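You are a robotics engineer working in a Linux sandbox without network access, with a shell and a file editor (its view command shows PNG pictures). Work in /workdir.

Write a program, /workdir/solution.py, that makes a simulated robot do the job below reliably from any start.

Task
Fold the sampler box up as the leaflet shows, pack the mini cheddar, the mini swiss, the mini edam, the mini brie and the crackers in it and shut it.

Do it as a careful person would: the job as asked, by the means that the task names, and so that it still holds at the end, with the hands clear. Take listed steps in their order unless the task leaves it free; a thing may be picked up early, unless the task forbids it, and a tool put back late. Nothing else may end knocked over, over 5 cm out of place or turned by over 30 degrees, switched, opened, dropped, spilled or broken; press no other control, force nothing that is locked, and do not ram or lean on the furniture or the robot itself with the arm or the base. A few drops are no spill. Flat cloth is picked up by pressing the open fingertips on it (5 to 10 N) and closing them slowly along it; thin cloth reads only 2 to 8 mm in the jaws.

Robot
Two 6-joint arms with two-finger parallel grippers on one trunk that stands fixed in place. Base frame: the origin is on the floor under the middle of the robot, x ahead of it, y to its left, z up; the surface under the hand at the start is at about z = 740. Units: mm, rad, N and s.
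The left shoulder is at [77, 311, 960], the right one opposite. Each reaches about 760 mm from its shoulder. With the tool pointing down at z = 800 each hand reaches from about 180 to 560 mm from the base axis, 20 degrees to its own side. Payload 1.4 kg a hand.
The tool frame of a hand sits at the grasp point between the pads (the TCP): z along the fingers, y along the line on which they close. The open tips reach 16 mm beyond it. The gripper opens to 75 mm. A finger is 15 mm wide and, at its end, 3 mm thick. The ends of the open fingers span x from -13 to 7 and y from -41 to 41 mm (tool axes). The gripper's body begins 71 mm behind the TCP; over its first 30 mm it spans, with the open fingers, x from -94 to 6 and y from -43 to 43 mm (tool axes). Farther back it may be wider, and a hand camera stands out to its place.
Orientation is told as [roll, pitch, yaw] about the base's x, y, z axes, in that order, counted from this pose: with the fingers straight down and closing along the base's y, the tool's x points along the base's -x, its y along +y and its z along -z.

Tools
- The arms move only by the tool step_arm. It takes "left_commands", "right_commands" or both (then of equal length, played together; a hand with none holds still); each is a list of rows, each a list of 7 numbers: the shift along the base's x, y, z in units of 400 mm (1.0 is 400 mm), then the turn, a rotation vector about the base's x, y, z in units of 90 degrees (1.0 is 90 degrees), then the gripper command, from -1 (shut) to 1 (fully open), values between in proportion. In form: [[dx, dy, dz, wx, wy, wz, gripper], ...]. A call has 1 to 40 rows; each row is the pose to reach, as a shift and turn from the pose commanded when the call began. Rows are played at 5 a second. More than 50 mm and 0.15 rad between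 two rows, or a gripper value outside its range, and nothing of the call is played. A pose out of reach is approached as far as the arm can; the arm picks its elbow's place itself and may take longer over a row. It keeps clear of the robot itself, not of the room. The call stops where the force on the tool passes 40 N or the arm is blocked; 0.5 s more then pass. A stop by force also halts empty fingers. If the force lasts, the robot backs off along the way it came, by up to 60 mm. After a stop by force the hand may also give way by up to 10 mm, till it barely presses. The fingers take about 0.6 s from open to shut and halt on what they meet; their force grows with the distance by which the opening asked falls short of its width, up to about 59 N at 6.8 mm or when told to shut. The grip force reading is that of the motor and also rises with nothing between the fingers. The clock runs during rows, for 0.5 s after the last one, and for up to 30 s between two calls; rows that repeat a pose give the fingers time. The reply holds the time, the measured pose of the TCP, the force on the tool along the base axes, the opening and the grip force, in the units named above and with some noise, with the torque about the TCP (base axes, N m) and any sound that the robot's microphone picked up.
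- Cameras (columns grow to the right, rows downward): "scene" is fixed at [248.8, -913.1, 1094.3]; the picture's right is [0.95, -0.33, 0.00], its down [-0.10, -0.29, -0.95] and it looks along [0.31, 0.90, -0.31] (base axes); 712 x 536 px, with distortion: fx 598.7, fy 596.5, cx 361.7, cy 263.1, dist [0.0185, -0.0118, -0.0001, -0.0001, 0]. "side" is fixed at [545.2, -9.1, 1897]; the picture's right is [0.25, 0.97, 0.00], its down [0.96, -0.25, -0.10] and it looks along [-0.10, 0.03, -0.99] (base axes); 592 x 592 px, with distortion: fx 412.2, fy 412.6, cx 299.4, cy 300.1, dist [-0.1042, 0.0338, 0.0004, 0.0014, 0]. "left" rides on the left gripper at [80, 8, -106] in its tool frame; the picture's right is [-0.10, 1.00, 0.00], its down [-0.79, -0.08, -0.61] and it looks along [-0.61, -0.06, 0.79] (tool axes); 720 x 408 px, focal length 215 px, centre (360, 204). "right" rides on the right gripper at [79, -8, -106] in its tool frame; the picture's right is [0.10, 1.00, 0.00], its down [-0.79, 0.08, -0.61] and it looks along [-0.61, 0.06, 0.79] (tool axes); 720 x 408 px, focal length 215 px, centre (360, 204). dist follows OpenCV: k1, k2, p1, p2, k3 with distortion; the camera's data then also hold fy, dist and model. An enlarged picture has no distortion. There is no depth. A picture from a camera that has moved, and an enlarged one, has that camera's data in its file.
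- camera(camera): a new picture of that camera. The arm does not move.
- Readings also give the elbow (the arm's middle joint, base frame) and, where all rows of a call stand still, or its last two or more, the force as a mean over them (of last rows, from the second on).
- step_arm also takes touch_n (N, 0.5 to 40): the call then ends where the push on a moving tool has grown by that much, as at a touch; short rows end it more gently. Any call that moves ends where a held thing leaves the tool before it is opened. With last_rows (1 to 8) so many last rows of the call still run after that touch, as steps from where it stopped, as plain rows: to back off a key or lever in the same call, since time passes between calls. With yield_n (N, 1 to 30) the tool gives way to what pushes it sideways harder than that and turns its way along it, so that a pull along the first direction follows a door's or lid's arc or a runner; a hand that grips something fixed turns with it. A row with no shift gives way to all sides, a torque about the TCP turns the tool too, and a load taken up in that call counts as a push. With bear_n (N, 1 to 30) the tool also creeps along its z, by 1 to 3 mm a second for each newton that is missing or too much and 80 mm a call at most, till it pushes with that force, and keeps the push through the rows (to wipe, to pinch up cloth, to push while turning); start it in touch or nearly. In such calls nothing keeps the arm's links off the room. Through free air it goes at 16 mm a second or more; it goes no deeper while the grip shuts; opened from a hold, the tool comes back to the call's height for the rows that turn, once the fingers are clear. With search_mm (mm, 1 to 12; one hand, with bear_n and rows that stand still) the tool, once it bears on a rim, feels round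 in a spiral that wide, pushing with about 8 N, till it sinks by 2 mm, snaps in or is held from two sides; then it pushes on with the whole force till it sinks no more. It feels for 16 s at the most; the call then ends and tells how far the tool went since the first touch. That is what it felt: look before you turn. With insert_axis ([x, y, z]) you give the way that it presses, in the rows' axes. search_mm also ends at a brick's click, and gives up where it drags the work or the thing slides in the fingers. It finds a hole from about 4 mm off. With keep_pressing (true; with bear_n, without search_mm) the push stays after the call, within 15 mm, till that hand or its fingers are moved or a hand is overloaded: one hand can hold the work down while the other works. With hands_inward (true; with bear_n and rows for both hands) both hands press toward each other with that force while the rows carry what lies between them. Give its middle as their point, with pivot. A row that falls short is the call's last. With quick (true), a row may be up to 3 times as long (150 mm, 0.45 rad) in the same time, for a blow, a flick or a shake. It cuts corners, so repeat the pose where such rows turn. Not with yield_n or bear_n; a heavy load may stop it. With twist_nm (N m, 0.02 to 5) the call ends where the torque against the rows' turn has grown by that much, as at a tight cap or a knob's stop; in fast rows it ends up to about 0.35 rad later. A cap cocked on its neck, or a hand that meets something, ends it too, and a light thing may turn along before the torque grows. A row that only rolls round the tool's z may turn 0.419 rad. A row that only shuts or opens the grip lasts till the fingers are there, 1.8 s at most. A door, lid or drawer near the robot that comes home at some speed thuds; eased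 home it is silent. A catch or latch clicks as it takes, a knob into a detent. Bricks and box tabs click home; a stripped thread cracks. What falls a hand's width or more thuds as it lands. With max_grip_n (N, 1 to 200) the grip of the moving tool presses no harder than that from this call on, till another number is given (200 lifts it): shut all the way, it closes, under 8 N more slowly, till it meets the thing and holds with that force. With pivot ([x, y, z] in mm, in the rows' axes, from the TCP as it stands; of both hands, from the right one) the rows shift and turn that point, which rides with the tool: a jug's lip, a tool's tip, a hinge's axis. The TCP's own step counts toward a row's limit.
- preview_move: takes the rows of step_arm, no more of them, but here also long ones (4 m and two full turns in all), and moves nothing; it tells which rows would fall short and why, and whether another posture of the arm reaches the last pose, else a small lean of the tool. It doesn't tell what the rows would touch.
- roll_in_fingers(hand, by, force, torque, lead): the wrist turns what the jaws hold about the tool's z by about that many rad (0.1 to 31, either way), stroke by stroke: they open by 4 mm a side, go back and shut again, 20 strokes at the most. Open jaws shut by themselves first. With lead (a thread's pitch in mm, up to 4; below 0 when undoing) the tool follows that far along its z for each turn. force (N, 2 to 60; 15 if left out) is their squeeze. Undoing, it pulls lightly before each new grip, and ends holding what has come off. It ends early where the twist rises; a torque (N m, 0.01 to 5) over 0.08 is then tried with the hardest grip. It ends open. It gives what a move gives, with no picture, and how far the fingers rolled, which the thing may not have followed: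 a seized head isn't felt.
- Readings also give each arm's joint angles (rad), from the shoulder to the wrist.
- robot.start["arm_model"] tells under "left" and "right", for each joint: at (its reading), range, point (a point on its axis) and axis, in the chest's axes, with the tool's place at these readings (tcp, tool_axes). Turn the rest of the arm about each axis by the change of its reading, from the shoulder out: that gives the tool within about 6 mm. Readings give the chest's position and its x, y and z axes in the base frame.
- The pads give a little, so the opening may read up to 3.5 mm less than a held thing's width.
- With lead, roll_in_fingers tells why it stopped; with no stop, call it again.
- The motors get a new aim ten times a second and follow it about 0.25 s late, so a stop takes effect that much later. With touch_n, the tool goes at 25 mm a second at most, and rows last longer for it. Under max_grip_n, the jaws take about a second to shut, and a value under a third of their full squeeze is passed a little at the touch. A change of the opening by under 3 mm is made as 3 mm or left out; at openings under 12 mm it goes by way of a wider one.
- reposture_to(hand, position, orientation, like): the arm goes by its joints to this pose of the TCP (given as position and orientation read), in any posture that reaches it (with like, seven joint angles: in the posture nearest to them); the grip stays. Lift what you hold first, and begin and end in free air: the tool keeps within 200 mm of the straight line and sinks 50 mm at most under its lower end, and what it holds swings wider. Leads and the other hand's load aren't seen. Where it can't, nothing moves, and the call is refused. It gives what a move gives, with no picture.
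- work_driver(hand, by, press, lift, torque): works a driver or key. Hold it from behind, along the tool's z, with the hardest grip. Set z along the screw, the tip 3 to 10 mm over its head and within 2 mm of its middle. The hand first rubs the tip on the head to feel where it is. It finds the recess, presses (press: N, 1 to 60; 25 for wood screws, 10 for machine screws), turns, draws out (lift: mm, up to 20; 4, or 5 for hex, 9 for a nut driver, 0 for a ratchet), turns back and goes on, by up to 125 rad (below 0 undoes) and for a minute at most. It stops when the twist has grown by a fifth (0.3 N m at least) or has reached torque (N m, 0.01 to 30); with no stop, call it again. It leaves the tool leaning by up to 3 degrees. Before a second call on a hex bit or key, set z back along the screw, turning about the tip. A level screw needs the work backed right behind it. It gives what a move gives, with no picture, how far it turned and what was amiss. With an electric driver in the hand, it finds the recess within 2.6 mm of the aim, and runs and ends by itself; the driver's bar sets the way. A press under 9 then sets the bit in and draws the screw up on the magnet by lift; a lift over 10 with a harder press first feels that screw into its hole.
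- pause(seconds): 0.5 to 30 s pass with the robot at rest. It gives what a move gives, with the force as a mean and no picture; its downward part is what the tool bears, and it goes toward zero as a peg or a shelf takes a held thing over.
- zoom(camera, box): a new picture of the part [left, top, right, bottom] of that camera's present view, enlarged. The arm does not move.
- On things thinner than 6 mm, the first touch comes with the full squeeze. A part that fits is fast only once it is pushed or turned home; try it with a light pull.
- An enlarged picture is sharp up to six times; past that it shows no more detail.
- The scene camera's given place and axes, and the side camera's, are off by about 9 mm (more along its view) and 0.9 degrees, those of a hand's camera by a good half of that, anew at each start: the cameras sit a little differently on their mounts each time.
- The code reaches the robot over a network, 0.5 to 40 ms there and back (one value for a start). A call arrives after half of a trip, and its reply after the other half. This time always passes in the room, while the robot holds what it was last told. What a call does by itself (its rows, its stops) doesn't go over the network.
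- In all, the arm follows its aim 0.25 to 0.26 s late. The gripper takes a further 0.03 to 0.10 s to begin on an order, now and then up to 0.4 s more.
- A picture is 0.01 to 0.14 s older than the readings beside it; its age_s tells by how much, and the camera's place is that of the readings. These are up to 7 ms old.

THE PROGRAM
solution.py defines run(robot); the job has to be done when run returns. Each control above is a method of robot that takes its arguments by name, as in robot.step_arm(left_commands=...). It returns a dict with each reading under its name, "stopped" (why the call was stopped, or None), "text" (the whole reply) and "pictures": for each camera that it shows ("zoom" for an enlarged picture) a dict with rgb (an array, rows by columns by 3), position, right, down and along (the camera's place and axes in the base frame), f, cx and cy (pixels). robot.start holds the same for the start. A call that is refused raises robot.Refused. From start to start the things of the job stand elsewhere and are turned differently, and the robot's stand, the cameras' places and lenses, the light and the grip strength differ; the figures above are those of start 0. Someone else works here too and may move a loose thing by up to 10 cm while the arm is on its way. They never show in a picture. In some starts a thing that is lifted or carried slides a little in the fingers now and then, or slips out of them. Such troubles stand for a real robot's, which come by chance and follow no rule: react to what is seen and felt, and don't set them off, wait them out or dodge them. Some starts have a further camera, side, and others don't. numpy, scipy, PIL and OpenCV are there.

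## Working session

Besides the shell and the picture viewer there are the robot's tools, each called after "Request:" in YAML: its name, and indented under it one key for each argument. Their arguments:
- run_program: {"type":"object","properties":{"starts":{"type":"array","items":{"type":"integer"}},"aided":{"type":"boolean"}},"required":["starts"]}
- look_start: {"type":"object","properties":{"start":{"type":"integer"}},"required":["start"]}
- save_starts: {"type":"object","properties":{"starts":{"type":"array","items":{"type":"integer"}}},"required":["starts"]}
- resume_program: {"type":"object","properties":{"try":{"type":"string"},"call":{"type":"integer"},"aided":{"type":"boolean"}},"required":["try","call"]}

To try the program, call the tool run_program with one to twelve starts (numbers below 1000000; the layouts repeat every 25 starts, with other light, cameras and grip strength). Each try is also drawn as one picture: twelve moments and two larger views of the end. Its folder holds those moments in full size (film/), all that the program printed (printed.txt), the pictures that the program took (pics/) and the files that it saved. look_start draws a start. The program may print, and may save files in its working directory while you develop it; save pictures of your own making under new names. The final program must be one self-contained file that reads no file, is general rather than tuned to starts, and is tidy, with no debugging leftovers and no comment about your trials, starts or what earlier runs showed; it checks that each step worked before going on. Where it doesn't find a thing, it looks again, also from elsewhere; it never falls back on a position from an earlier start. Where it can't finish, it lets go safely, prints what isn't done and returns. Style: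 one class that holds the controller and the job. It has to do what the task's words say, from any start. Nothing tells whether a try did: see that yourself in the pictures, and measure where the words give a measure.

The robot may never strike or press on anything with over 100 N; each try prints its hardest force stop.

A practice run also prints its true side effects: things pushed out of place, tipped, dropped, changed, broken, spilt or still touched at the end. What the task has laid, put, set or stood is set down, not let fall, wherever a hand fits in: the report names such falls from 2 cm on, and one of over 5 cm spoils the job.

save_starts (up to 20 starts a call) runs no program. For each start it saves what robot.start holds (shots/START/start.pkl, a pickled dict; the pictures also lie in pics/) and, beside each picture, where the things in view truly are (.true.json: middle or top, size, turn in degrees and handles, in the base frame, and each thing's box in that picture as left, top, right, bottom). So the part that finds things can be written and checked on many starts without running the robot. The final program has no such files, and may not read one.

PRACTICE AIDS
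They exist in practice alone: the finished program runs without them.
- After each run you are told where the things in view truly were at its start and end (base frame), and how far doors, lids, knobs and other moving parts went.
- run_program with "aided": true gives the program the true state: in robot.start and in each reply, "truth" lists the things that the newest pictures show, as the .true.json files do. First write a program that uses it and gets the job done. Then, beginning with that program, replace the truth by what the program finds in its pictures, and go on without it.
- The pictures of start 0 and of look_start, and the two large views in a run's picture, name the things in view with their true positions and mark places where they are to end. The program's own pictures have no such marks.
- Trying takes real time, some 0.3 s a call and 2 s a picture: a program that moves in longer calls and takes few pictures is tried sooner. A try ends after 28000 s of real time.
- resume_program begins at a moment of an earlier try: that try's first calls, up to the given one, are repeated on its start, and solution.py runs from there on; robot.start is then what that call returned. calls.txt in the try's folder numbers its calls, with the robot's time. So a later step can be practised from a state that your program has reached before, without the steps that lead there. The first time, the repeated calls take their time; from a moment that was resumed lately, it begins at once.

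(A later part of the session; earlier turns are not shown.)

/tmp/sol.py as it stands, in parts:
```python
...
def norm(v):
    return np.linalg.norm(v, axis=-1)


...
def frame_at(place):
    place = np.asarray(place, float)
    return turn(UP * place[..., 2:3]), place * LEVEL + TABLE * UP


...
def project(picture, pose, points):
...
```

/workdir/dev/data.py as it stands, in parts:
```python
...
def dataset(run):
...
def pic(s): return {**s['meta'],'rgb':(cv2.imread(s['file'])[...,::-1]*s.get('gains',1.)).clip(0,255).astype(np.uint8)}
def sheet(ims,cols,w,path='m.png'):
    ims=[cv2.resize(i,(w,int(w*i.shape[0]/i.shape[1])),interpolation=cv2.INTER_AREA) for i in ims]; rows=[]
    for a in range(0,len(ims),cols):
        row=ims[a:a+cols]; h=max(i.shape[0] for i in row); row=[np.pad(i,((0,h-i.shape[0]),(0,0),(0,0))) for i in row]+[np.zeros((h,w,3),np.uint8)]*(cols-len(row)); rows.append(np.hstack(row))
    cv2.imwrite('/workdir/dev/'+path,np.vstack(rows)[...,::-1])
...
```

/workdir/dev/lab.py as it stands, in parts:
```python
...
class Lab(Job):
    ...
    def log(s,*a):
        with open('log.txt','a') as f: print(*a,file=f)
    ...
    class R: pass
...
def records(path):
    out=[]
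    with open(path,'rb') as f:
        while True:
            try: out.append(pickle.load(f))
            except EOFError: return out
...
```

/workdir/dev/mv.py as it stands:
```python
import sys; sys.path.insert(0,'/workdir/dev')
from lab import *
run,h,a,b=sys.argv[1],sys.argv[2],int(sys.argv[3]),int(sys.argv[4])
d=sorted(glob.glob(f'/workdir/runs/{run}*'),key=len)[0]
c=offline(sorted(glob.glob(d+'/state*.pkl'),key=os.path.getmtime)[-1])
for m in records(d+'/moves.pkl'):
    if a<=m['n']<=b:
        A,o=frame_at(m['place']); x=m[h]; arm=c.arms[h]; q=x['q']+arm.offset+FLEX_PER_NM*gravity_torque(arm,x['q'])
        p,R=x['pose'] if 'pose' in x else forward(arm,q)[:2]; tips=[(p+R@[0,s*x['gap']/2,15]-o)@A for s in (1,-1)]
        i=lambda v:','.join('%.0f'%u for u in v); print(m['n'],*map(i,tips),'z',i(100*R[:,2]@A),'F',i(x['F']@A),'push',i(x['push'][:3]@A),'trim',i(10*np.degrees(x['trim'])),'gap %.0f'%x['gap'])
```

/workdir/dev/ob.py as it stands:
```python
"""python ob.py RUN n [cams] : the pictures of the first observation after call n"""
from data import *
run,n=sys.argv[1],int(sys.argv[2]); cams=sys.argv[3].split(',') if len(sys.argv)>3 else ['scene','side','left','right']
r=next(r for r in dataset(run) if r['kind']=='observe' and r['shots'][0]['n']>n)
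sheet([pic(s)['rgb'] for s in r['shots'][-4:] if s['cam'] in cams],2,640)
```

```bash
cd /workdir/dev && python mv.py 093_start0 right 405 460 | cut -c1-150 | head -12; python mv.py 093_start0 left 430 460 | cut -c1-150 | tail -5; echo; python mv.py 093_start1 right 677 706 | cut -c1-150;  python mv.py 093_start1 left 677 706 | cut -c1-150; echo; python mv.py 093_start5 left 637 650 | cut -c1-150; python mv.py 093_start5 right 658 673 | cut -c1-150; sed -n 17,28p ../runs/093_start5/log.txt | cut -c1-200; ls ../runs/093_start5/*.jpg ../runs/093_start1/*.jpg | head
```

```text
405 156,397,276 133,458,275 z -55,-22,-81 F -1,-1,1 push 0,0,0 trim 0,0,0,0,0,0 gap 65
413 99,-208,55 94,-144,50 z -57,-9,-82 F 2,4,0 push 0,0,0 trim 0,0,0,0,0,0 gap 65
416 49,-138,-0 44,-73,1 z -49,-1,-87 F -0,-2,21 push 0,0,-24 trim -4,0,-7,2,-1,-2 gap 65
418 45,-145,12 41,-80,13 z -51,-2,-86 F -1,-2,22 push 0,0,-24 trim -4,0,-7,2,-1,-2 gap 65
421 45,-145,12 41,-80,13 z -51,-2,-86 F -2,-1,22 push 0,0,-24 trim -4,0,-7,2,-1,-2 gap 65
423 45,-145,12 41,-80,13 z -51,-2,-86 F -2,-2,22 push 0,0,-24 trim -4,0,-7,2,-1,-2 gap 65
425 45,-145,12 41,-80,13 z -51,-2,-86 F -2,-2,22 push 0,0,-24 trim -4,0,-7,2,-1,-2 gap 65
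427 45,-145,12 41,-80,13 z -51,-2,-86 F -2,-3,21 push 0,0,-24 trim -4,0,-7,2,-1,-2 gap 65
429 45,-145,12 41,-80,13 z -51,-2,-86 F -1,-1,23 push 0,0,-24 trim -4,0,-7,2,-1,-2 gap 65
431 45,-145,12 41,-80,13 z -51,-2,-86 F -0,-3,22 push 0,0,-24 trim -4,0,-7,2,-1,-2 gap 65
433 45,-145,12 41,-80,13 z -51,-2,-86 F -2,-1,23 push 0,0,-24 trim -4,0,-7,2,-1,-2 gap 65
435 45,-145,12 41,-80,13 z -51,-2,-86 F -2,-2,22 push 0,0,-24 trim -4,0,-7,2,-1,-2 gap 65
449 -70,-85,35 -120,-85,26 z 17,26,-95 F -3,-1,-1 push -0,1,-0 trim -0,1,-3,4,1,-2 gap 51
451 -65,-84,37 -101,-84,30 z 18,25,-95 F -3,-1,-1 push 0,0,0 trim 2,-3,-3,6,1,-2 gap 36
453 -94,-68,35 -100,-68,34 z 17,25,-95 F 2,-3,-1 push 0,0,0 trim 3,-7,-0,1,1,-0 gap 7
455 -51,-86,103 -125,-85,91 z 15,26,-95 F 1,0,-0 push 0,0,0 trim 3,-7,-0,1,1,-0 gap 75
457 87,-405,271 121,-339,270 z -52,26,-81 F -3,-1,2 push 0,0,0 trim 0,0,0,0,0,0 gap 75

677 148,396,278 139,435,273 z -56,-24,-80 F -1,1,1 push 0,0,0 trim 0,0,0,0,0,0 gap 40
685 80,-204,59 102,-143,52 z -57,10,-81 F 1,5,-0 push 0,0,0 trim 0,0,0,0,0,0 gap 66
688 38,-135,-5 60,-74,-3 z -45,18,-87 F -0,0,21 push 0,0,-24 trim -3,-1,-1,4,0,1 gap 65
690 35,-141,8 57,-80,8 z -47,17,-87 F -1,0,20 push 0,0,-24 trim -3,-1,-1,4,0,1 gap 65
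693 35,-141,8 57,-80,8 z -47,17,-87 F -0,0,21 push 0,0,-24 trim -3,-1,-1,4,0,1 gap 65
695 27,-141,15 50,-79,14 z -48,16,-86 F -1,-0,1 push 0,0,-24 trim -3,-1,-1,4,0,1 gap 66
698 33,-138,8 55,-77,8 z -46,17,-87 F -0,1,1 push 0,0,0 trim 0,0,0,0,0,0 gap 66
701 172,377,259 150,438,255 z -54,-26,-80 F -1,0,1 push 0,0,0 trim 0,0,0,0,0,0 gap 66
703 145,371,266 126,433,259 z -47,-25,-84 F -0,-1,-1 push 0,0,0 trim -3,2,-9,-3,-12,4 gap 66
677 103,-382,256 117,-337,263 z -48,28,-83 F -2,-0,0 push 0,0,0 trim -2,-2,3,-13,0,-2 gap 48
685 100,-382,256 115,-338,263 z -47,29,-83 F -0,-0,1 push 0,0,0 trim -2,-2,3,-13,0,-2 gap 48
688 100,-382,256 115,-338,263 z -47,29,-83 F -1,-0,1 push 0,0,0 trim -2,-2,3,-13,0,-2 gap 48
690 -145,-117,30 -164,-119,26 z 18,21,-96 F 6,1,-1 push 0,0,0 trim 0,0,0,0,0,0 gap 21
693 -143,-144,58 -163,-143,55 z 14,25,-96 F 3,-0,0 push 0,0,0 trim 0,0,0,0,0,0 gap 21
695 -171,-202,-4 -190,-204,-8 z 12,33,-94 F 28,-4,14 push 0,0,0 trim 0,0,0,0,0,0 gap 20
698 -144,-197,-25 -164,-199,-30 z 23,38,-90 F 3,-3,7 push 0,0,0 trim 0,0,0,0,0,0 gap 21
701 -167,-198,-5 -187,-200,-8 z 12,34,-93 F 3,0,-2 push 0,0,0 trim 0,0,0,0,0,0 gap 21
703 -211,-202,59 -232,-204,60 z -9,33,-94 F 2,-1,1 push 0,0,0 trim 0,0,0,0,0,0 gap 21

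637 147,-403,266 168,-332,275 z -50,25,-83 F -0,0,-1 push 0,0,0 trim 5,0,-3,-0,0,6 gap 75
645 10,-10,46 31,53,42 z -1,-5,-100 F 4,-2,-0 push 0,0,0 trim 0,0,0,0,0,0 gap 66
648 -11,-53,-1 8,10,-1 z -0,0,-100 F 0,0,1 push 0,0,-24 trim -2,-4,1,-2,0,-1 gap 66
658 150,373,268 129,435,260 z -49,-27,-83 F -0,-1,1 push 0,0,0 trim 0,0,0,0,0,0 gap 66
668 -86,79,43 -21,70,45 z 1,-23,-97 F 3,0,0 push 0,0,0 trim 0,0,0,0,0,0 gap 66
671 -119,120,10 -55,118,2 z -14,-24,-96 F 0,3,6 push 0,0,-24 trim -4,-4,2,0,-2,-2 gap 64
@466 t=398 fold the back ear- 2.6 r0.9 lea=0,pit=-15,fli=1,ske=0 | l0.9 spo=[_50_115],hea=96,pit=30
   -> be-=88 [settle 10]
@540 t=455 make way to fold the back ear+ 4.8 l3.1 alo=40,fli=-1,pit=0
   ->
@571 t=480 fold the front ear+ 2.5 l1.2 lea=10,pit=15,fli=-1,ske=0 | r1.7 spo=[_0_20],hea=96,pit=0
   -> s+=80 fe+=88
@637 t=532 fold the back ear+ 1.8 r1.2 lea=10,pit=15,fli=1,ske=-15 | l1.2 spo=[__0_-20],hea=72,pit=0
   SETBACK 648 row 8 (left): 40 N  fold_ear/begin/follow/follow/play [648 STOP row 8 (left): 40 N ]
   ->
@658 t=550 fold the back ear+ 1.5 l0.8 lea=20,pit=30,fli=-1,ske=0 | r0.8 spo=[-50_115],hea=0,pit=-15
   SETBACK 671 row 9 (right): 75 N  fold_ear/begin/follow/follow/play [671 STOP row 9 (right): 75 N ]
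   -> (442,27,182) off [8.5 8.  3. ] s-=68 be-=68
../runs/093_start1/sb1005.jpg
../runs/093_start1/sb1014.jpg
../runs/093_start1/sb1023.jpg
../runs/093_start1/sb1032.jpg
../runs/093_start1/sb1041.jpg
../runs/093_start1/sb1050.jpg
../runs/093_start1/sb1059.jpg
../runs/093_start1/sb1068.jpg
../runs/093_start1/sb1077.jpg
../runs/093_start1/sb1086.jpg
```

```bash
cd /workdir/dev && cat > t_h.py <<'E'
from lab import *
out=[]
for d in sorted(glob.glob('/workdir/runs/093_*')):
    M=records(d+'/moves.pkl'); row=[]
    for a,b in zip(M,M[1:]):
        for h in HANDS:
            if abs(b[h]['push'][2]+24)<.01 and abs(a[h]['push'][2]+24)>1: row.append(round(norm(b[h]['F'])))
    print(d[-7:],row)
    print('   ',re.findall(r'\[(\d+) STOP [^]]*?(\d+) N',open(d+'/log.txt').read()))
E
python t_h.py; sed -n 640,650p ../runs/093_start5/calls.txt; python ob.py 093_start5 630 >/dev/null; cp ../runs/093_start5/sb648.jpg m2.png; python - <<'E'
import cv2
a=cv2.imread('/workdir/runs/093_start5/sb648.jpg'); b=cv2.imread('/workdir/runs/093_start5/sb671.jpg')
import numpy as np
cv2.imwrite('/workdir/dev/m.png',np.vstack([a[:400],b[:400]]))
E
```

```text
_start0 [22, 24, 21]
    []
_start1 [17, 18, 20, 21]
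    []
start11 [20, 20, 21, 19, 18, 20, 20, 20, 21, 19, 21, 21, 21, 19, 21]
    [('1833', '43')]
start16 [22, 22, 21, 21, 20, 21, 21, 20, 21, 20, 20, 21, 20, 20]
    []
start17 [21, 22, 20, 21, 22, 18, 21, 21, 22, 18, 20, 20, 22, 20]
    []
_start2 [20, 22, 20, 19, 19, 21, 20, 21, 20, 20, 20, 21, 20, 20, 19]
    [('350', '40')]
start22 [18, 21, 21, 20, 21, 19, 22, 20, 20, 21, 19, 19, 21, 18]
    []
_start3 [19, 22, 18, 22, 20, 21, 21, 20, 22, 21, 20, 21, 20, 21, 22]
    []
_start5 [19, 20, 18, 20, 20, 1, 7, 21, 22, 18, 19, 19, 19, 20, 21, 19, 23, 19]
    [('648', '40'), ('671', '75'), ('1997', '40')]
_start9 [19, 19, 20, 20, 19, 19, 19, 19, 21, 20, 21, 21, 23]
    [('1116', '40')]
640 531.8 s zoom
641 531.9 s zoom
642 533.2 s camera
643 533.3 s camera
644 534.1 s preview_move
645 538.9 s step_arm
646 538.9 s camera
647 539.1 s preview_move
648 541.1 s step_arm
649 541.1 s zoom
650 541.2 s zoom
```

View /workdir/dev/m.png

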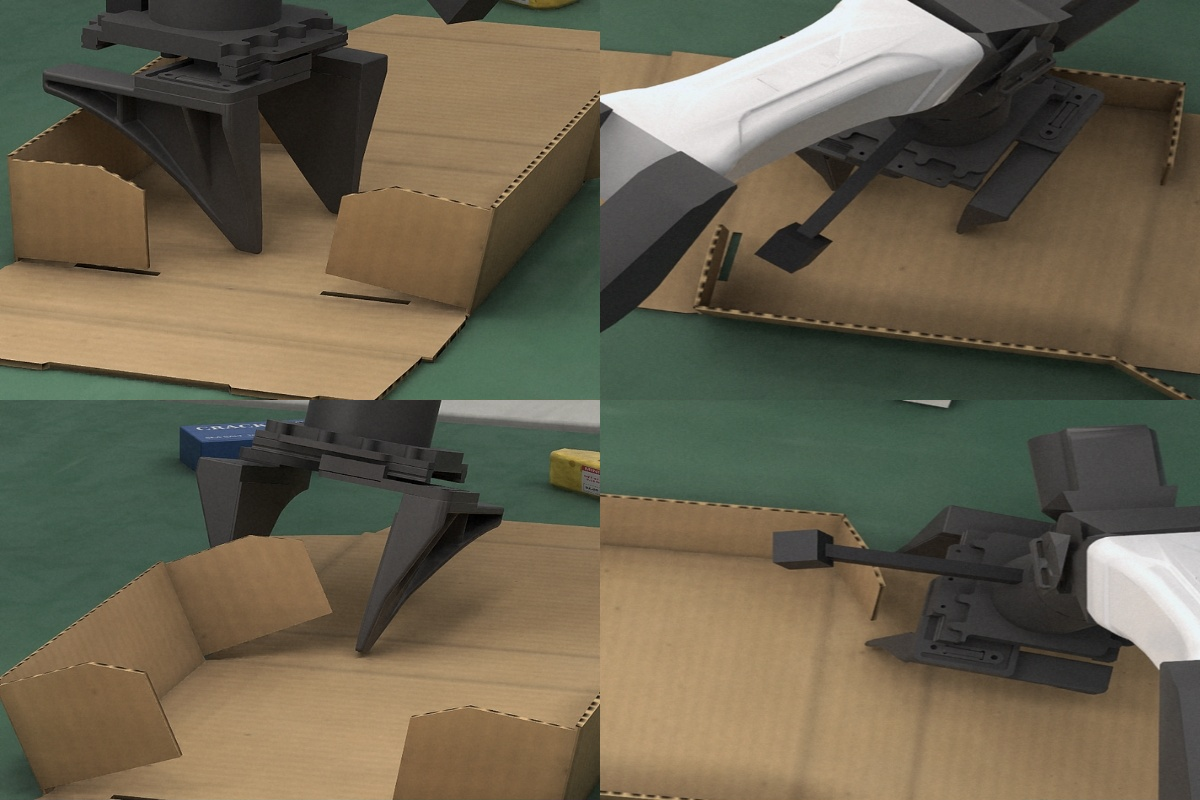

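```bash
cd /workdir/runs && for d in 093_*; do grep -A1 -E "(fold|lift) the (wing|flap)" $d/log.txt | grep -v '^--' | grep -v "make way" | sed -E 's/\[(fix|settle)[^]]*\]//g; s/\[[0-9]+ STOP row [0-9]+ \(\w+\): held thing left tool\]//g; s/t=[0-9]+ //; s/ the / /; s/spo=//' | tr '\n' ' ' | sed 's/@/\n@/g' | cut -c1-190 | sed "s/^/${d:9} /"; done | grep "@" | grep -v "^[0-9]* @[0-9]* lift"
```

```text
11 @1610 fold wing- 2.1 r1.0 alo=243,fli=1,ske=0,lea=5,pit=0 | l1.3 [_55_216],hea=288,pit=-15    -> w-=94 
16 @1615 fold wing- 2.1 r1.0 alo=243,fli=1,ske=0,lea=5,pit=0 | l1.6 [_55_216],hea=288,pit=-15    -> w-=93 
16 @1732 fold wing+ 1.1 r1.0 alo=312,fli=-1,ske=0,lea=15,pit=0 | l2.0 [-20_181],hea=336,pit=30    -> (431,94,177) off [-3.5 -1.5  1.4] w+=94 
16 @1843 fold flap 3.6 r3.8 alo=-32,fli=-1,ske=0,lea=28,pit=0 | l3.3 [__0_196],hea=24,pit=30    -> flap=56 
17 @1587 fold wing+ 2.1 l1.0 alo=243,fli=-1,ske=0,lea=5,pit=0 | r1.8 [-55_216],hea=240,pit=-15    -> w+=94 
17 @1694 fold wing- 1.3 r0.8 alo=220,fli=1,ske=0,lea=28,pit=30 | l0.8 [_20_321],hea=336,pit=30    -> (428,-98,3) off [ 9.  -2.   1.2] w-=76 
17 @1766 fold wing- 1.6 l1.0 alo=312,fli=1,ske=0,lea=28,pit=0 | r3.6 [_20_181],hea=192,pit=30    SETBACK 1792 held off its way fold/follow/follow 
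17 @1843 fold flap 3.7 l3.8 alo=32,fli=1,ske=0,lea=28,pit=0 | r4.8 [__0_196],hea=168,pit=30    -> flap=57 
2 @1345 fold wing- 2.1 r1.0 alo=243,fli=1,ske=0,lea=5,pit=0 | l1.6 [_55_216],hea=288,pit=-15    -> w-=89 
2 @1458 fold wing+ 1.5 r1.0 alo=289,fli=-1,ske=0,lea=15,pit=0 | l4.9 [-20_181],hea=0,pit=30    -> w+=86 TRUE (412,97,179) 
2 @1516 fold wing+ 1.9 l0.9 alo=220,fli=-1,ske=0,lea=28,pit=30 | r2.7 [-20_321],hea=192,pit=30    -> w+=65 
2 @1606 fold wing+ 1.3 r0.9 alo=266,fli=1,ske=0,lea=28,pit=30 | l2.5 [-55_181],hea=72,pit=30    SETBACK 1636 held off its way fold/follow/follow 
2 @1652 fold wing+ -0.0 r1.0 alo=312,fli=1,ske=0,lea=28,pit=15 | l2.2 [-20_181],hea=336,pit=30    -> w+=64 
2 @1738 fold wing+ -0.4 r1.0 alo=312,fli=-1,ske=15,lea=28,pit=0 | l3.8 [-20_216],hea=0,pit=30    SETBACK 1770 held off its way fold/follow/follow    -> 
2 @1821 fold wing+ -0.1 l0.9 alo=220,fli=-1,ske=0,lea=15,pit=30 | r3.9 [-20_321],hea=168,pit=30    -> w+=70    ->    ->    ->    ->  
2 @2025 fold wing+ -3.6 r1.0 alo=266,fli=1,ske=0,lea=15,pit=0 | l0.2 [-20_181],hea=144,pit=-15 END Stuck('fold wing+') end calls=2031 cpu=185 mb=314 
22 @1183 fold wing- 2.1 r1.0 alo=243,fli=1,ske=0,lea=5,pit=0 | l1.8 [_55_216],hea=288,pit=-15    -> w-=93 
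22 @1325 fold wing+ 1.2 r1.0 alo=312,fli=-1,ske=0,lea=15,pit=0 | l2.9 [-20_181],hea=336,pit=30    -> (392,109,191) off [-25.    5.5  12.4] w+=52    -> 
22 @1456 fold wing+ 1.9 l0.9 alo=220,fli=-1,ske=0,lea=28,pit=30 | r3.0 [-20_321],hea=192,pit=30    -> w+=94 
22 @1579 fold flap 3.7 r3.8 alo=0,fli=-1,ske=0,lea=28,pit=0 | l4.9 [__0_196],hea=0,pit=30    -> flap=57 
3 @1405 fold wing- 2.0 r1.0 alo=243,fli=1,ske=0,lea=5,pit=0 | l2.3 [_55_216],hea=288,pit=-15    -> w-=92  
3 @1581 fold wing+ 1.3 r1.0 alo=266,fli=-1,ske=15,lea=28,pit=0 | l2.9 [-20_181],hea=336,pit=30    -> w+=75 
3 @1645 fold wing+ 1.9 l0.9 alo=220,fli=-1,ske=0,lea=28,pit=30 | r3.0 [-20_321],hea=192,pit=30    -> 
3 @1739 fold wing+ 1.3 r0.9 alo=312,fli=1,ske=0,lea=28,pit=30 | l3.5 [-20_216],hea=48,pit=30    SETBACK 1773 held off its way fold/follow/follow 
3 @1826 fold flap 3.6 r3.8 alo=-32,fli=-1,ske=0,lea=28,pit=0 | l3.2 [__0_196],hea=24,pit=30    -> flap=54 
5 @1382 fold wing+ 1.9 r0.9 alo=266,fli=1,ske=0,lea=28,pit=30 | l1.1 [-55_216],hea=24,pit=30    -> w+=96 
5 @1507 fold wing- 1.9 r1.0 alo=243,fli=1,ske=0,lea=5,pit=0 | l1.3 [_55_181],hea=96,pit=30    -> w-=85 
5 @1567 fold wing- 1.0 r1.0 alo=289,fli=-1,ske=0,lea=5,pit=30 | l2.2 [_20_181],hea=144,pit=0    -> w-=96  
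5 @1682 fold flap 3.7 r3.8 alo=0,fli=-1,ske=0,lea=28,pit=0 | l4.9 [__0_196],hea=0,pit=30    -> flap=57 
9 @1202 fold wing- 2.1 r1.0 alo=243,fli=1,ske=0,lea=5,pit=0 | l2.1 [_55_216],hea=288,pit=-15    -> w-=91 
9 @1311 fold wing+ 1.9 r1.0 alo=289,fli=-1,ske=0,lea=28,pit=0 | l4.9 [-20_181],hea=0,pit=30    -> (420,98,183) off [-4.5 -1.5  3.3] w+=95 
9 @1467 fold flap 3.7 r3.8 alo=65,fli=-1,ske=0,lea=28,pit=0 | l2.3 [_70_196],hea=0,pit=30    -> flap=56 
```

```bash
cd /workdir/dev && cat > t_w.py <<'E'
from lab import *
def show(run,h,a,b,sx,flip):
    print(run,a)
    d='/workdir/runs/'+run; out=[]
    for m in records(d+'/moves.pkl'):
        if a<=m['n']<=b:
            A,o=frame_at(m['place']); x=m[h]; p,R=x['pose']; t=(p+R@[0,flip*x['gap']/2,15]-o)@A
            u,z=sx*t[0]-91.8,t[2]-1.5
            if z<60 and np.hypot(u,z)<75: F=x['F']@A; P=x['push'][:3]@A; out.append(f"{np.degrees(np.arctan2(z,u)):.0f}/{np.hypot(u,z):.0f} F{-sx*F[0]:.0f},{F[2]:.0f} P{-sx*P[0]:.0f},{P[2]:.0f}")
    print(' | '.join(out))
show('093_start3','right',1581,1645,1,-1)
show('093_start2','right',1458,1516,1,-1)
show('093_start2','left',1516,1606,1,-1)
show('093_start17','right',1694,1766,-1,1)
show('093_start5','right',1507,1567,-1,1)
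show('093_start9','right',1311,1400,1,-1)
E
python t_w.py
```

```text
093_start3 1581
35/68 F0,2 P-0,0 | 22/56 F1,2 P-0,0 | 4/52 F-0,1 P-0,0 | 4/53 F1,0 P-0,0 | 5/53 F0,-1 P-0,0 | 53/35 F-5,-4 P4,3 | 67/34 F-8,0 P5,2 | 94/31 F-7,2 P5,-1 | 109/31 F-7,1 P5,-2 | 118/32 F-7,1 P4,-3 | 134/31 F-6,3 P3,-4 | 150/32 F-5,4 P2,-5 | 170/32 F-5,8 P1,-5 | 168/32 F-4,9 P1,-5 | 168/33 F-4,11 P1,-5 | 151/58 F2,1 P2,-2 | 135/57 F1,0 P1,-1 | 87/35 F2,-0 P0,-0 | 71/54 F1,-1 P-0,0
093_start2 1458
37/67 F0,0 P-0,0 | 22/59 F-0,0 P-0,0 | 6/51 F0,1 P-0,0 | 9/49 F-1,0 P-0,0 | 6/54 F1,-0 P-0,0 | 64/36 F-4,-5 P4,3 | 76/35 F-7,0 P5,0 | 104/34 F-7,2 P5,-1 | 119/34 F-7,1 P4,-3 | 138/35 F-5,4 P3,-4 | 156/36 F-3,4 P2,-5 | 170/36 F-2,5 P1,-5 | 141/39 F0,2 P2,-2 | 120/38 F1,1 P1,-1 | 85/34 F2,-2 P0,-0 | 76/55 F-0,-1 P-0,0
093_start2 1516
69/63 F-0,0 P-0,0 | 69/43 F-0,1 P-0,0 | 62/45 F1,-1 P-0,0 | 65/44 F1,-1 P-0,0 | 62/45 F1,-1 P-0,0 | 66/45 F-0,-1 P-0,0 | 129/62 F-1,0 P5,-1 | 127/63 F0,1 P5,-1 | 124/60 F-0,0 P5,-1 | 119/57 F0,1 P5,-1 | 102/47 F-0,2 P5,-1 | 104/44 F1,1 P5,-1 | 100/41 F-0,0 P5,-1 | 111/32 F-1,1 P5,-2 | 107/34 F1,-1 P5,-2 | 110/36 F2,-2 P5,-2 | 123/41 F-1,0 P4,-3 | 115/33 F-2,2 P4,-3 | 131/22 F-3,0 P3,-4 | 130/33 F0,-1 P3,-4 | 135/34 F2,-0 P3,-4 | 154/25 F-2,0 P2,-5 | 147/34 F-1,-1 P2,-5 | 171/26 F-1,2 P1,-5 | 164/30 F1,0 P1,-5 | 166/28 F1,1 P1,-5 | 168/36 F-2,-1 P1,-5 | 166/35 F-1,-1 P1,-5 | 133/58 F1,-1 P2,-2 | 110/48 F2,-0 P1,-1 | 78/39 F2,-0 P0,-0 | 76/61 F-1,-2 P-0,0
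093_start17 1694
34/65 F0,2 P0,0 | 6/55 F1,1 P0,0 | 61/37 F-6,-3 P4,3 | 63/36 F-7,-2 P5,2 | 101/36 F-7,2 P5,-1 | 98/38 F-4,2 P5,-1 | 119/39 F-6,2 P5,-2 | 115/39 F-7,4 P5,-2 | 114/40 F-1,1 P5,-2 | 121/37 F-5,4 P4,-3 | 123/29 F-6,5 P3,-4 | 123/33 F-2,2 P3,-4 | 125/31 F-2,3 P3,-4 | 141/29 F-6,5 P2,-5 | 141/31 F-6,5 P2,-5 | 142/31 F-6,5 P2,-5 | 163/32 F-6,5 P1,-5 | 163/35 F-6,6 P1,-5 | 163/36 F-4,5 P1,-5 | 163/36 F-5,6 P1,-5 | 152/52 F1,1 P2,-2 | 135/51 F2,-0 P1,-1 | 81/34 F3,-1 P0,-0
093_start5 1507
35/73 F4,-1 P0,0 | 35/63 F-0,1 P0,0 | 20/58 F0,1 P0,0 | -0/55 F-1,4 P0,0 | 41/38 F-9,-3 P5,3 | 42/40 F-9,-2 P5,2 | 52/39 F-9,-2 P5,2 | 85/37 F-9,1 P5,0 | 117/36 F-6,3 P5,-1 | 124/35 F-7,2 P5,-1 | 122/36 F-3,2 P5,-1 | 125/36 F-6,3 P4,-3 | 135/34 F-4,3 P3,-4 | 156/33 F-2,5 P2,-5 | 170/33 F-1,10 P1,-5 | 136/34 F1,2 P2,-2 | 99/28 F4,0 P1,-1 | 73/39 F3,1 P0,-0 | 76/52 F-1,-2 P0,0
093_start9 1311
40/69 F-0,2 P-0,0 | 24/58 F-1,1 P-0,0 | 7/50 F-2,3 P-0,0 | 7/53 F-1,-3 P-0,0 | 63/34 F-5,-5 P4,3 | 66/33 F-7,-0 P5,0 | 76/30 F-8,1 P5,-1 | 84/31 F-9,2 P5,-1 | 101/32 F-7,-2 P5,-1 | 125/33 F-8,-1 P4,-3 | 125/36 F-8,-0 P4,-3 | 125/38 F-6,-2 P4,-3 | 141/42 F-7,2 P3,-4 | 140/43 F-5,4 P3,-4 | 141/44 F-4,4 P3,-4 | 156/46 F-5,5 P2,-5 | 155/45 F-3,5 P2,-5 | 155/46 F-1,4 P2,-5 | 168/46 F-2,5 P1,-5 | 167/47 F2,4 P1,-5 | 169/47 F2,6 P1,-5 | 169/47 F3,5 P1,-5 | 168/46 F5,3 P1,-5 | 141/36 F1,3 P2,-2 | 104/31 F2,-1 P1,-1 | 60/33 F1,-1 P0,-0 | 75/54 F0,-1 P-0,0 | 149/65 F-0,0 P-0,0
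```

```bash
cd /workdir/dev && cat > t_h.py <<'E'
from lab import *
for run,a,b in (('3',1581,1900),('2',1400,2000),('17',1694,1900),('5',1507,1700),('22',1325,1600)):
    print(run,[(r['shots'][0]['n'],[(round(r['angles'][w]),r['truth'][1].get(w)) for w in WINGS]) for r in records(f'/workdir/runs/093_start{run}/obs.pkl') if r['kind']=='observe' and a<r['shots'][0]['n']<b])
E
python t_h.py; python ob.py 093_start3 1590
```

```text
3 [(1582, [(18, 18.6), (92, 95.7)]), (1646, [(75, 76.0), (93, 95.7)]), (1740, [(75, 76.0), (93, 95.7)]), (1790, [(95, 95.7), (93, 95.7)]), (1827, [(95, 95.7), (93, 95.7)]), (1887, [(95, 95.7), (93, None)])]
2 [(1416, [(0, 0.1), (89, 91.3)]), (1461, [(22, 22.6), (88, 91.1)]), (1517, [(86, 87.9), (89, 91.1)]), (1607, [(65, 68.1), (89, 91.1)]), (1653, [(87, 87.9), (89, 91.1)]), (1739, [(64, 68.1), (89, 91.0)]), (1787, [(87, 87.9), (88, 91.0)]), (1822, [(84, 87.8), (89, 91.0)]), (1902, [(70, 70.6), (89, 91.0)]), (1935, [(70, 70.6), (87, None)]), (1962, [(70, 70.6), (89, 91.0)]), (1991, [(70, 70.6), (86, None)])]
17 [(1695, [(94, 96.4), (19, 20.2)]), (1767, [(95, 96.4), (76, 77.7)]), (1809, [(95, 96.4), (96, 97.5)]), (1844, [(94, 96.4), (96, 97.5)])]
5 [(1508, [(97, 96.5), (16, 12.4)]), (1568, [(96, 96.5), (85, 88.8)]), (1646, [(96, 96.5), (96, 98.0)]), (1683, [(96, 96.5), (96, None)])]
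22 [(1326, [(14, 15.2), (92, 95.5)]), (1416, [(52, 55.6), (94, 95.5)]), (1457, [(54, 55.5), (94, 95.5)]), (1537, [(94, 95.2), (92, 95.5)]), (1580, [(94, 95.2), (93, 95.5)])]
```

View /workdir/dev/m.png

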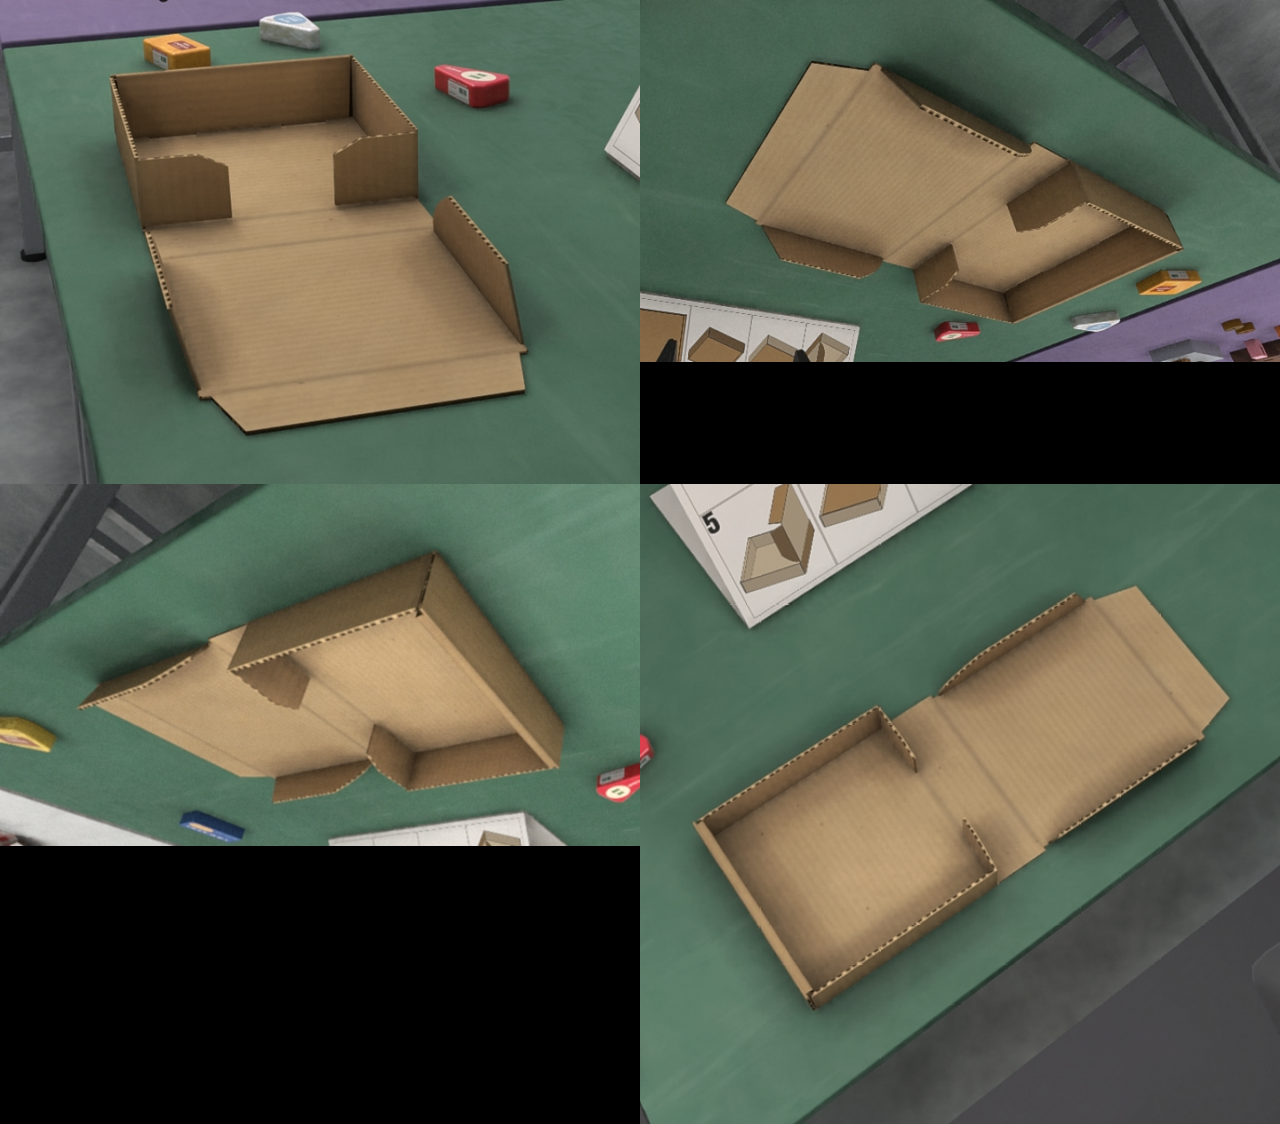

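```bash
cd /workdir/dev && cat data.py; cat itm3.py; grep -n "swiss" ../runs/093_start{5,9,16,17,3,22}/log.txt | cut -c1-170 | head -40
```

```text
"""Recorded observations with their pictures."""
from lab import *
import json,functools
@functools.lru_cache(None)
def dataset(run):
    d=glob.glob(f'/workdir/runs/{run}*')[0] if '/' not in run else run
    fs=sorted(glob.glob(d+'/pics/*.json'),key=lambda f:int(os.path.basename(f).split('_')[0])); fs=[f for f in fs if 'true' not in f and not os.path.basename(f).startswith('000')]
    metas=[json.load(open(f)) for f in fs]; R=records(d+'/obs.pkl'); j=0
    for r in R:
        for s in r['shots']:
            m=s['meta']
            k=next((k for k in range(j,len(fs)) if all(np.allclose(metas[k][q],m[q],atol=.06) for q in('f','cx','cy','position')) and abs(metas[k].get('age_s',0)-m.get('age_s',0))<.0011),None)
            s['file']=None if k is None else fs[k][:-4]+'png'
            if k is not None: j=k+1
    return R
def pic(s): return {**s['meta'],'rgb':(cv2.imread(s['file'])[...,::-1]*s.get('gains',1.)).clip(0,255).astype(np.uint8)}
def sheet(ims,cols,w,path='m.png'):
    ims=[cv2.resize(i,(w,int(w*i.shape[0]/i.shape[1])),interpolation=cv2.INTER_AREA) for i in ims]; rows=[]
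    for a in range(0,len(ims),cols):
        row=ims[a:a+cols]; h=max(i.shape[0] for i in row); row=[np.pad(i,((0,h-i.shape[0]),(0,0),(0,0))) for i in row]+[np.zeros((h,w,3),np.uint8)]*(cols-len(row)); rows.append(np.hstack(row))
    cv2.imwrite('/workdir/dev/'+path,np.vstack(rows)[...,::-1])
def wire(s,place,angles,colour=(255,0,255),im=None,items={}):
    p=pic(s); im=p['rgb'] if im is None else im
    for n,(R,t) in panel_frames(place,angles).items():
        o=PANELS[n].outline; uv=project(p,s['pose'],t+np.c_[o,0*o[:,0]]@R.T)-.5
        cv2.polylines(im,[np.round(uv*16).astype(np.int32)],True,colour,1,cv2.LINE_AA,4)
    for n,pl in items.items():
        R,t=frame_at(pl); o=ITEMS[n].outline; uv=project(p,s['pose'],t+np.c_[o,0*o[:,0]+22]@R.T)-.5
        cv2.polylines(im,[np.round(uv*16).astype(np.int32)],True,colour,1,cv2.LINE_AA,4)
    return im
from data import *
D=pickle.load(open('itm.pkl','rb')); cams=os.environ.get('CAMS','scene,side,left,right').split(',')
class Rb: pass
E=[]
for s in map(int,sys.argv[1:]):
    d=D[s]; r=Rb(); r.start=pickle.load(open(f'/workdir/shots/{s}/start.pkl','rb')); c=Job(r); t=time.process_time()
    balls=[np.concatenate(x) for x in zip(*[arm_balls(c.arms[h],c.joints(h)) for h in HANDS])]; vs=[]
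    for cam,pose in d['poses'].items():
        if cam not in cams: continue
        v=study({**r.start['pictures'][cam],'rgb':np.clip(r.start['pictures'][cam]['rgb']*d['gains'][cam],0,255).astype(np.uint8)},pose,1000); v.weight=.4 if cam in HANDS else 1
        v.goods=item_evidence(v,panel_frames(d['place'],c.angles),hidden_by(v,balls,[leaflet_block(d['leaf'])] if d['leaf'] is not None else [])); vs.append(v)
    F=locate_items(vs,{},d['table']); out=[]
    for n,(p,sc) in F.items():
        if p is None: out.append(f'{n} none'); continue
        e=p-d['items'][n]; k=len(ITEMS[n].turns); e[2]=np.degrees(wrapped(k*e[2])/k); E.append([*e,sc])
        if norm(e[:2])>4 or abs(e[2])>8 or sc<.6: out.append(f'{n} {e} {sc:.2f}')
    if out: print(s,*out)
E=np.array(E); print(999,'median',np.median(abs(E),0),'p90',np.percentile(abs(E),90,axis=0),'cpu',time.process_time()-t)
../runs/093_start5/log.txt:88:@2054 t=1610 pack the swiss 4.4 r4.0 pla=[_460_-452____3],gri=[-1__0] | r1.8 pla=[359__69___3],gri=[-1__0]
../runs/093_start5/log.txt:90:     goods: 16 views swiss lost
../runs/093_start5/log.txt:94:     goods: 16 views swiss lost
../runs/093_start5/log.txt:98:     goods: 16 views swiss lost
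../runs/093_start9/log.txt:72:@1774 t=1414 pack the swiss 4.3 r2.3 pla=[_409_-430____2],gri=[-1__0] | r1.6 pla=[359__66___3],gri=[-1__0]
../runs/093_start9/log.txt:75:     goods: swiss off 77
../runs/093_start9/log.txt:76:@1801 t=1437 pack the swiss 4.2 r1.3 pla=[_484_-414____1],gri=[-1__0] | r1.6 pla=[359__66___3],gri=[-1__0]
../runs/093_start9/log.txt:78:     goods: 10 views swiss off 7
../runs/093_start9/log.txt:92:     goods: 16 views swiss lost cheddar off 105
../runs/093_start9/log.txt:96:     goods: 16 views swiss lost
../runs/093_start9/log.txt:100:     goods: 16 views swiss lost
../runs/093_start16/log.txt:105:@2379 t=1944 fetch the swiss 4.3 r2.8 goa=[_548_-446___-2],til=12,spi=0
../runs/093_start16/log.txt:108:@2413 t=1972 pack the swiss 4.1 r1.7 pla=[_544_-447___-2],gri=[_1_15] | r1.8 pla=[441_-28___6],gri=[_1_15]
../runs/093_start16/log.txt:110:     goods: 16 views swiss lost
../runs/093_start16/log.txt:114:     goods: 16 views swiss lost
../runs/093_start16/log.txt:118:     goods: 16 views swiss lost
../runs/093_start17/log.txt:52:@1133 t=953 move the swiss 4.7 r4.2 pla=[_464_-407____2],gri=[-1__0] | r4.6 pla=[_479_-436____1],gri=[-1__0]
../runs/093_start17/log.txt:54:@1172 t=983 move the swiss 4.7 r4.6 pla=[_477_-432____1],gri=[1_0] | r4.5 pla=[_479_-436___-2],gri=[1_0]
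../runs/093_start17/log.txt:99:@2150 t=1776 pack the swiss 4.1 r4.1 pla=[_476_-434___-2],gri=[_1_15] | r1.7 pla=[440__29___0],gri=[_1_15]
../runs/093_start17/log.txt:101:     goods: 16 views swiss off 127 WRONG swiss [-88.1  90.5 -76. ]
../runs/093_start17/log.txt:102:@2195 t=1844 fetch the swiss -inf 
../runs/093_start17/log.txt:103:   SETBACK 2227 no way to fetch swiss pack/relocate
../runs/093_start17/log.txt:105:     goods: 13 views WRONG swiss [-90.1  89.5 -73. ]
../runs/093_start17/log.txt:106:@2227 t=1869 fetch the swiss -inf 
../runs/093_start17/log.txt:107:   SETBACK 2254 no way to fetch swiss pack/relocate
../runs/093_start17/log.txt:109:     goods: 10 views swiss off 11 WRONG swiss [-85.1  79.5  98. ]
../runs/093_start17/log.txt:110:@2254 t=1886 fetch the swiss -inf 
../runs/093_start17/log.txt:111:   SETBACK 2274 no way to fetch swiss pack/relocate
../runs/093_start17/log.txt:113:     goods: 13 views WRONG swiss [-81.1  80.5 139. ]
../runs/093_start17/log.txt:114:@2274 t=1911 fetch the swiss -inf 
../runs/093_start17/log.txt:115:   SETBACK 2301 no way to fetch swiss pack/relocate
../runs/093_start17/log.txt:117:     goods: 7 views WRONG swiss [-83.1  80.5  96. ]
../runs/093_start17/log.txt:118:@2301 t=1921 fetch the swiss -inf 
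../runs/093_start17/log.txt:119:   SETBACK 2316 no way to fetch swiss pack/relocate
../runs/093_start17/log.txt:121:     goods: 10 views WRONG swiss [-83.1  80.5  94. ]
../runs/093_start17/log.txt:122:@2316 t=1938 fetch the swiss -inf 
../runs/093_start17/log.txt:123:END Stuck('fetch the swiss')
../runs/093_start3/log.txt:7:@171 t=159 move the swiss 4.4 r3.4 pla=[_294_-287___-1],gri=[1_0] | r4.7 pla=[_314_-459____1],gri=[1_0]
../runs/093_start3/log.txt:113:@2174 t=1742 pack the swiss 4.4 r3.7 pla=[_316_-454____1],gri=[-1__0] | r1.9 pla=[359__69___3],gri=[-1__0]
../runs/093_start3/log.txt:118:     goods: 10 views swiss off 8 WRONG swiss [  -3.9   -5.2 -167.2]
```

```bash
cd /workdir/dev && cat > t_h.py <<'E'
from data import *
ims=[]
for run,n in (('5',2060),('9',1990),('16',2420),('17',2160),('22',2040),('3',2320)):
    r=next(r for r in dataset('/workdir/runs/093_start'+run) if r['kind']=='goods' and r['shots'][0]['n']>n)
    A,o=frame_at(r['place']); pts=o+np.array([[x,y,z] for x in(-110,110) for y in (-110,110) for z in (0,55)])@A.T
    for s in r['shots'][:2]:
        p=pic(s); uv=project(p,s['pose'],pts); c=(uv.min(0)+uv.max(0))/2; w=np.ptp(uv,axis=0).max()/2
        ims.append(cv2.getRectSubPix(p['rgb'],(int(2*w),int(2*w)),tuple(map(float,c))))
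sheet([cv2.resize(i,(300,300),interpolation=cv2.INTER_CUBIC) for i in ims],4,300)
E
python t_h.py
```

```text
(no output)
```

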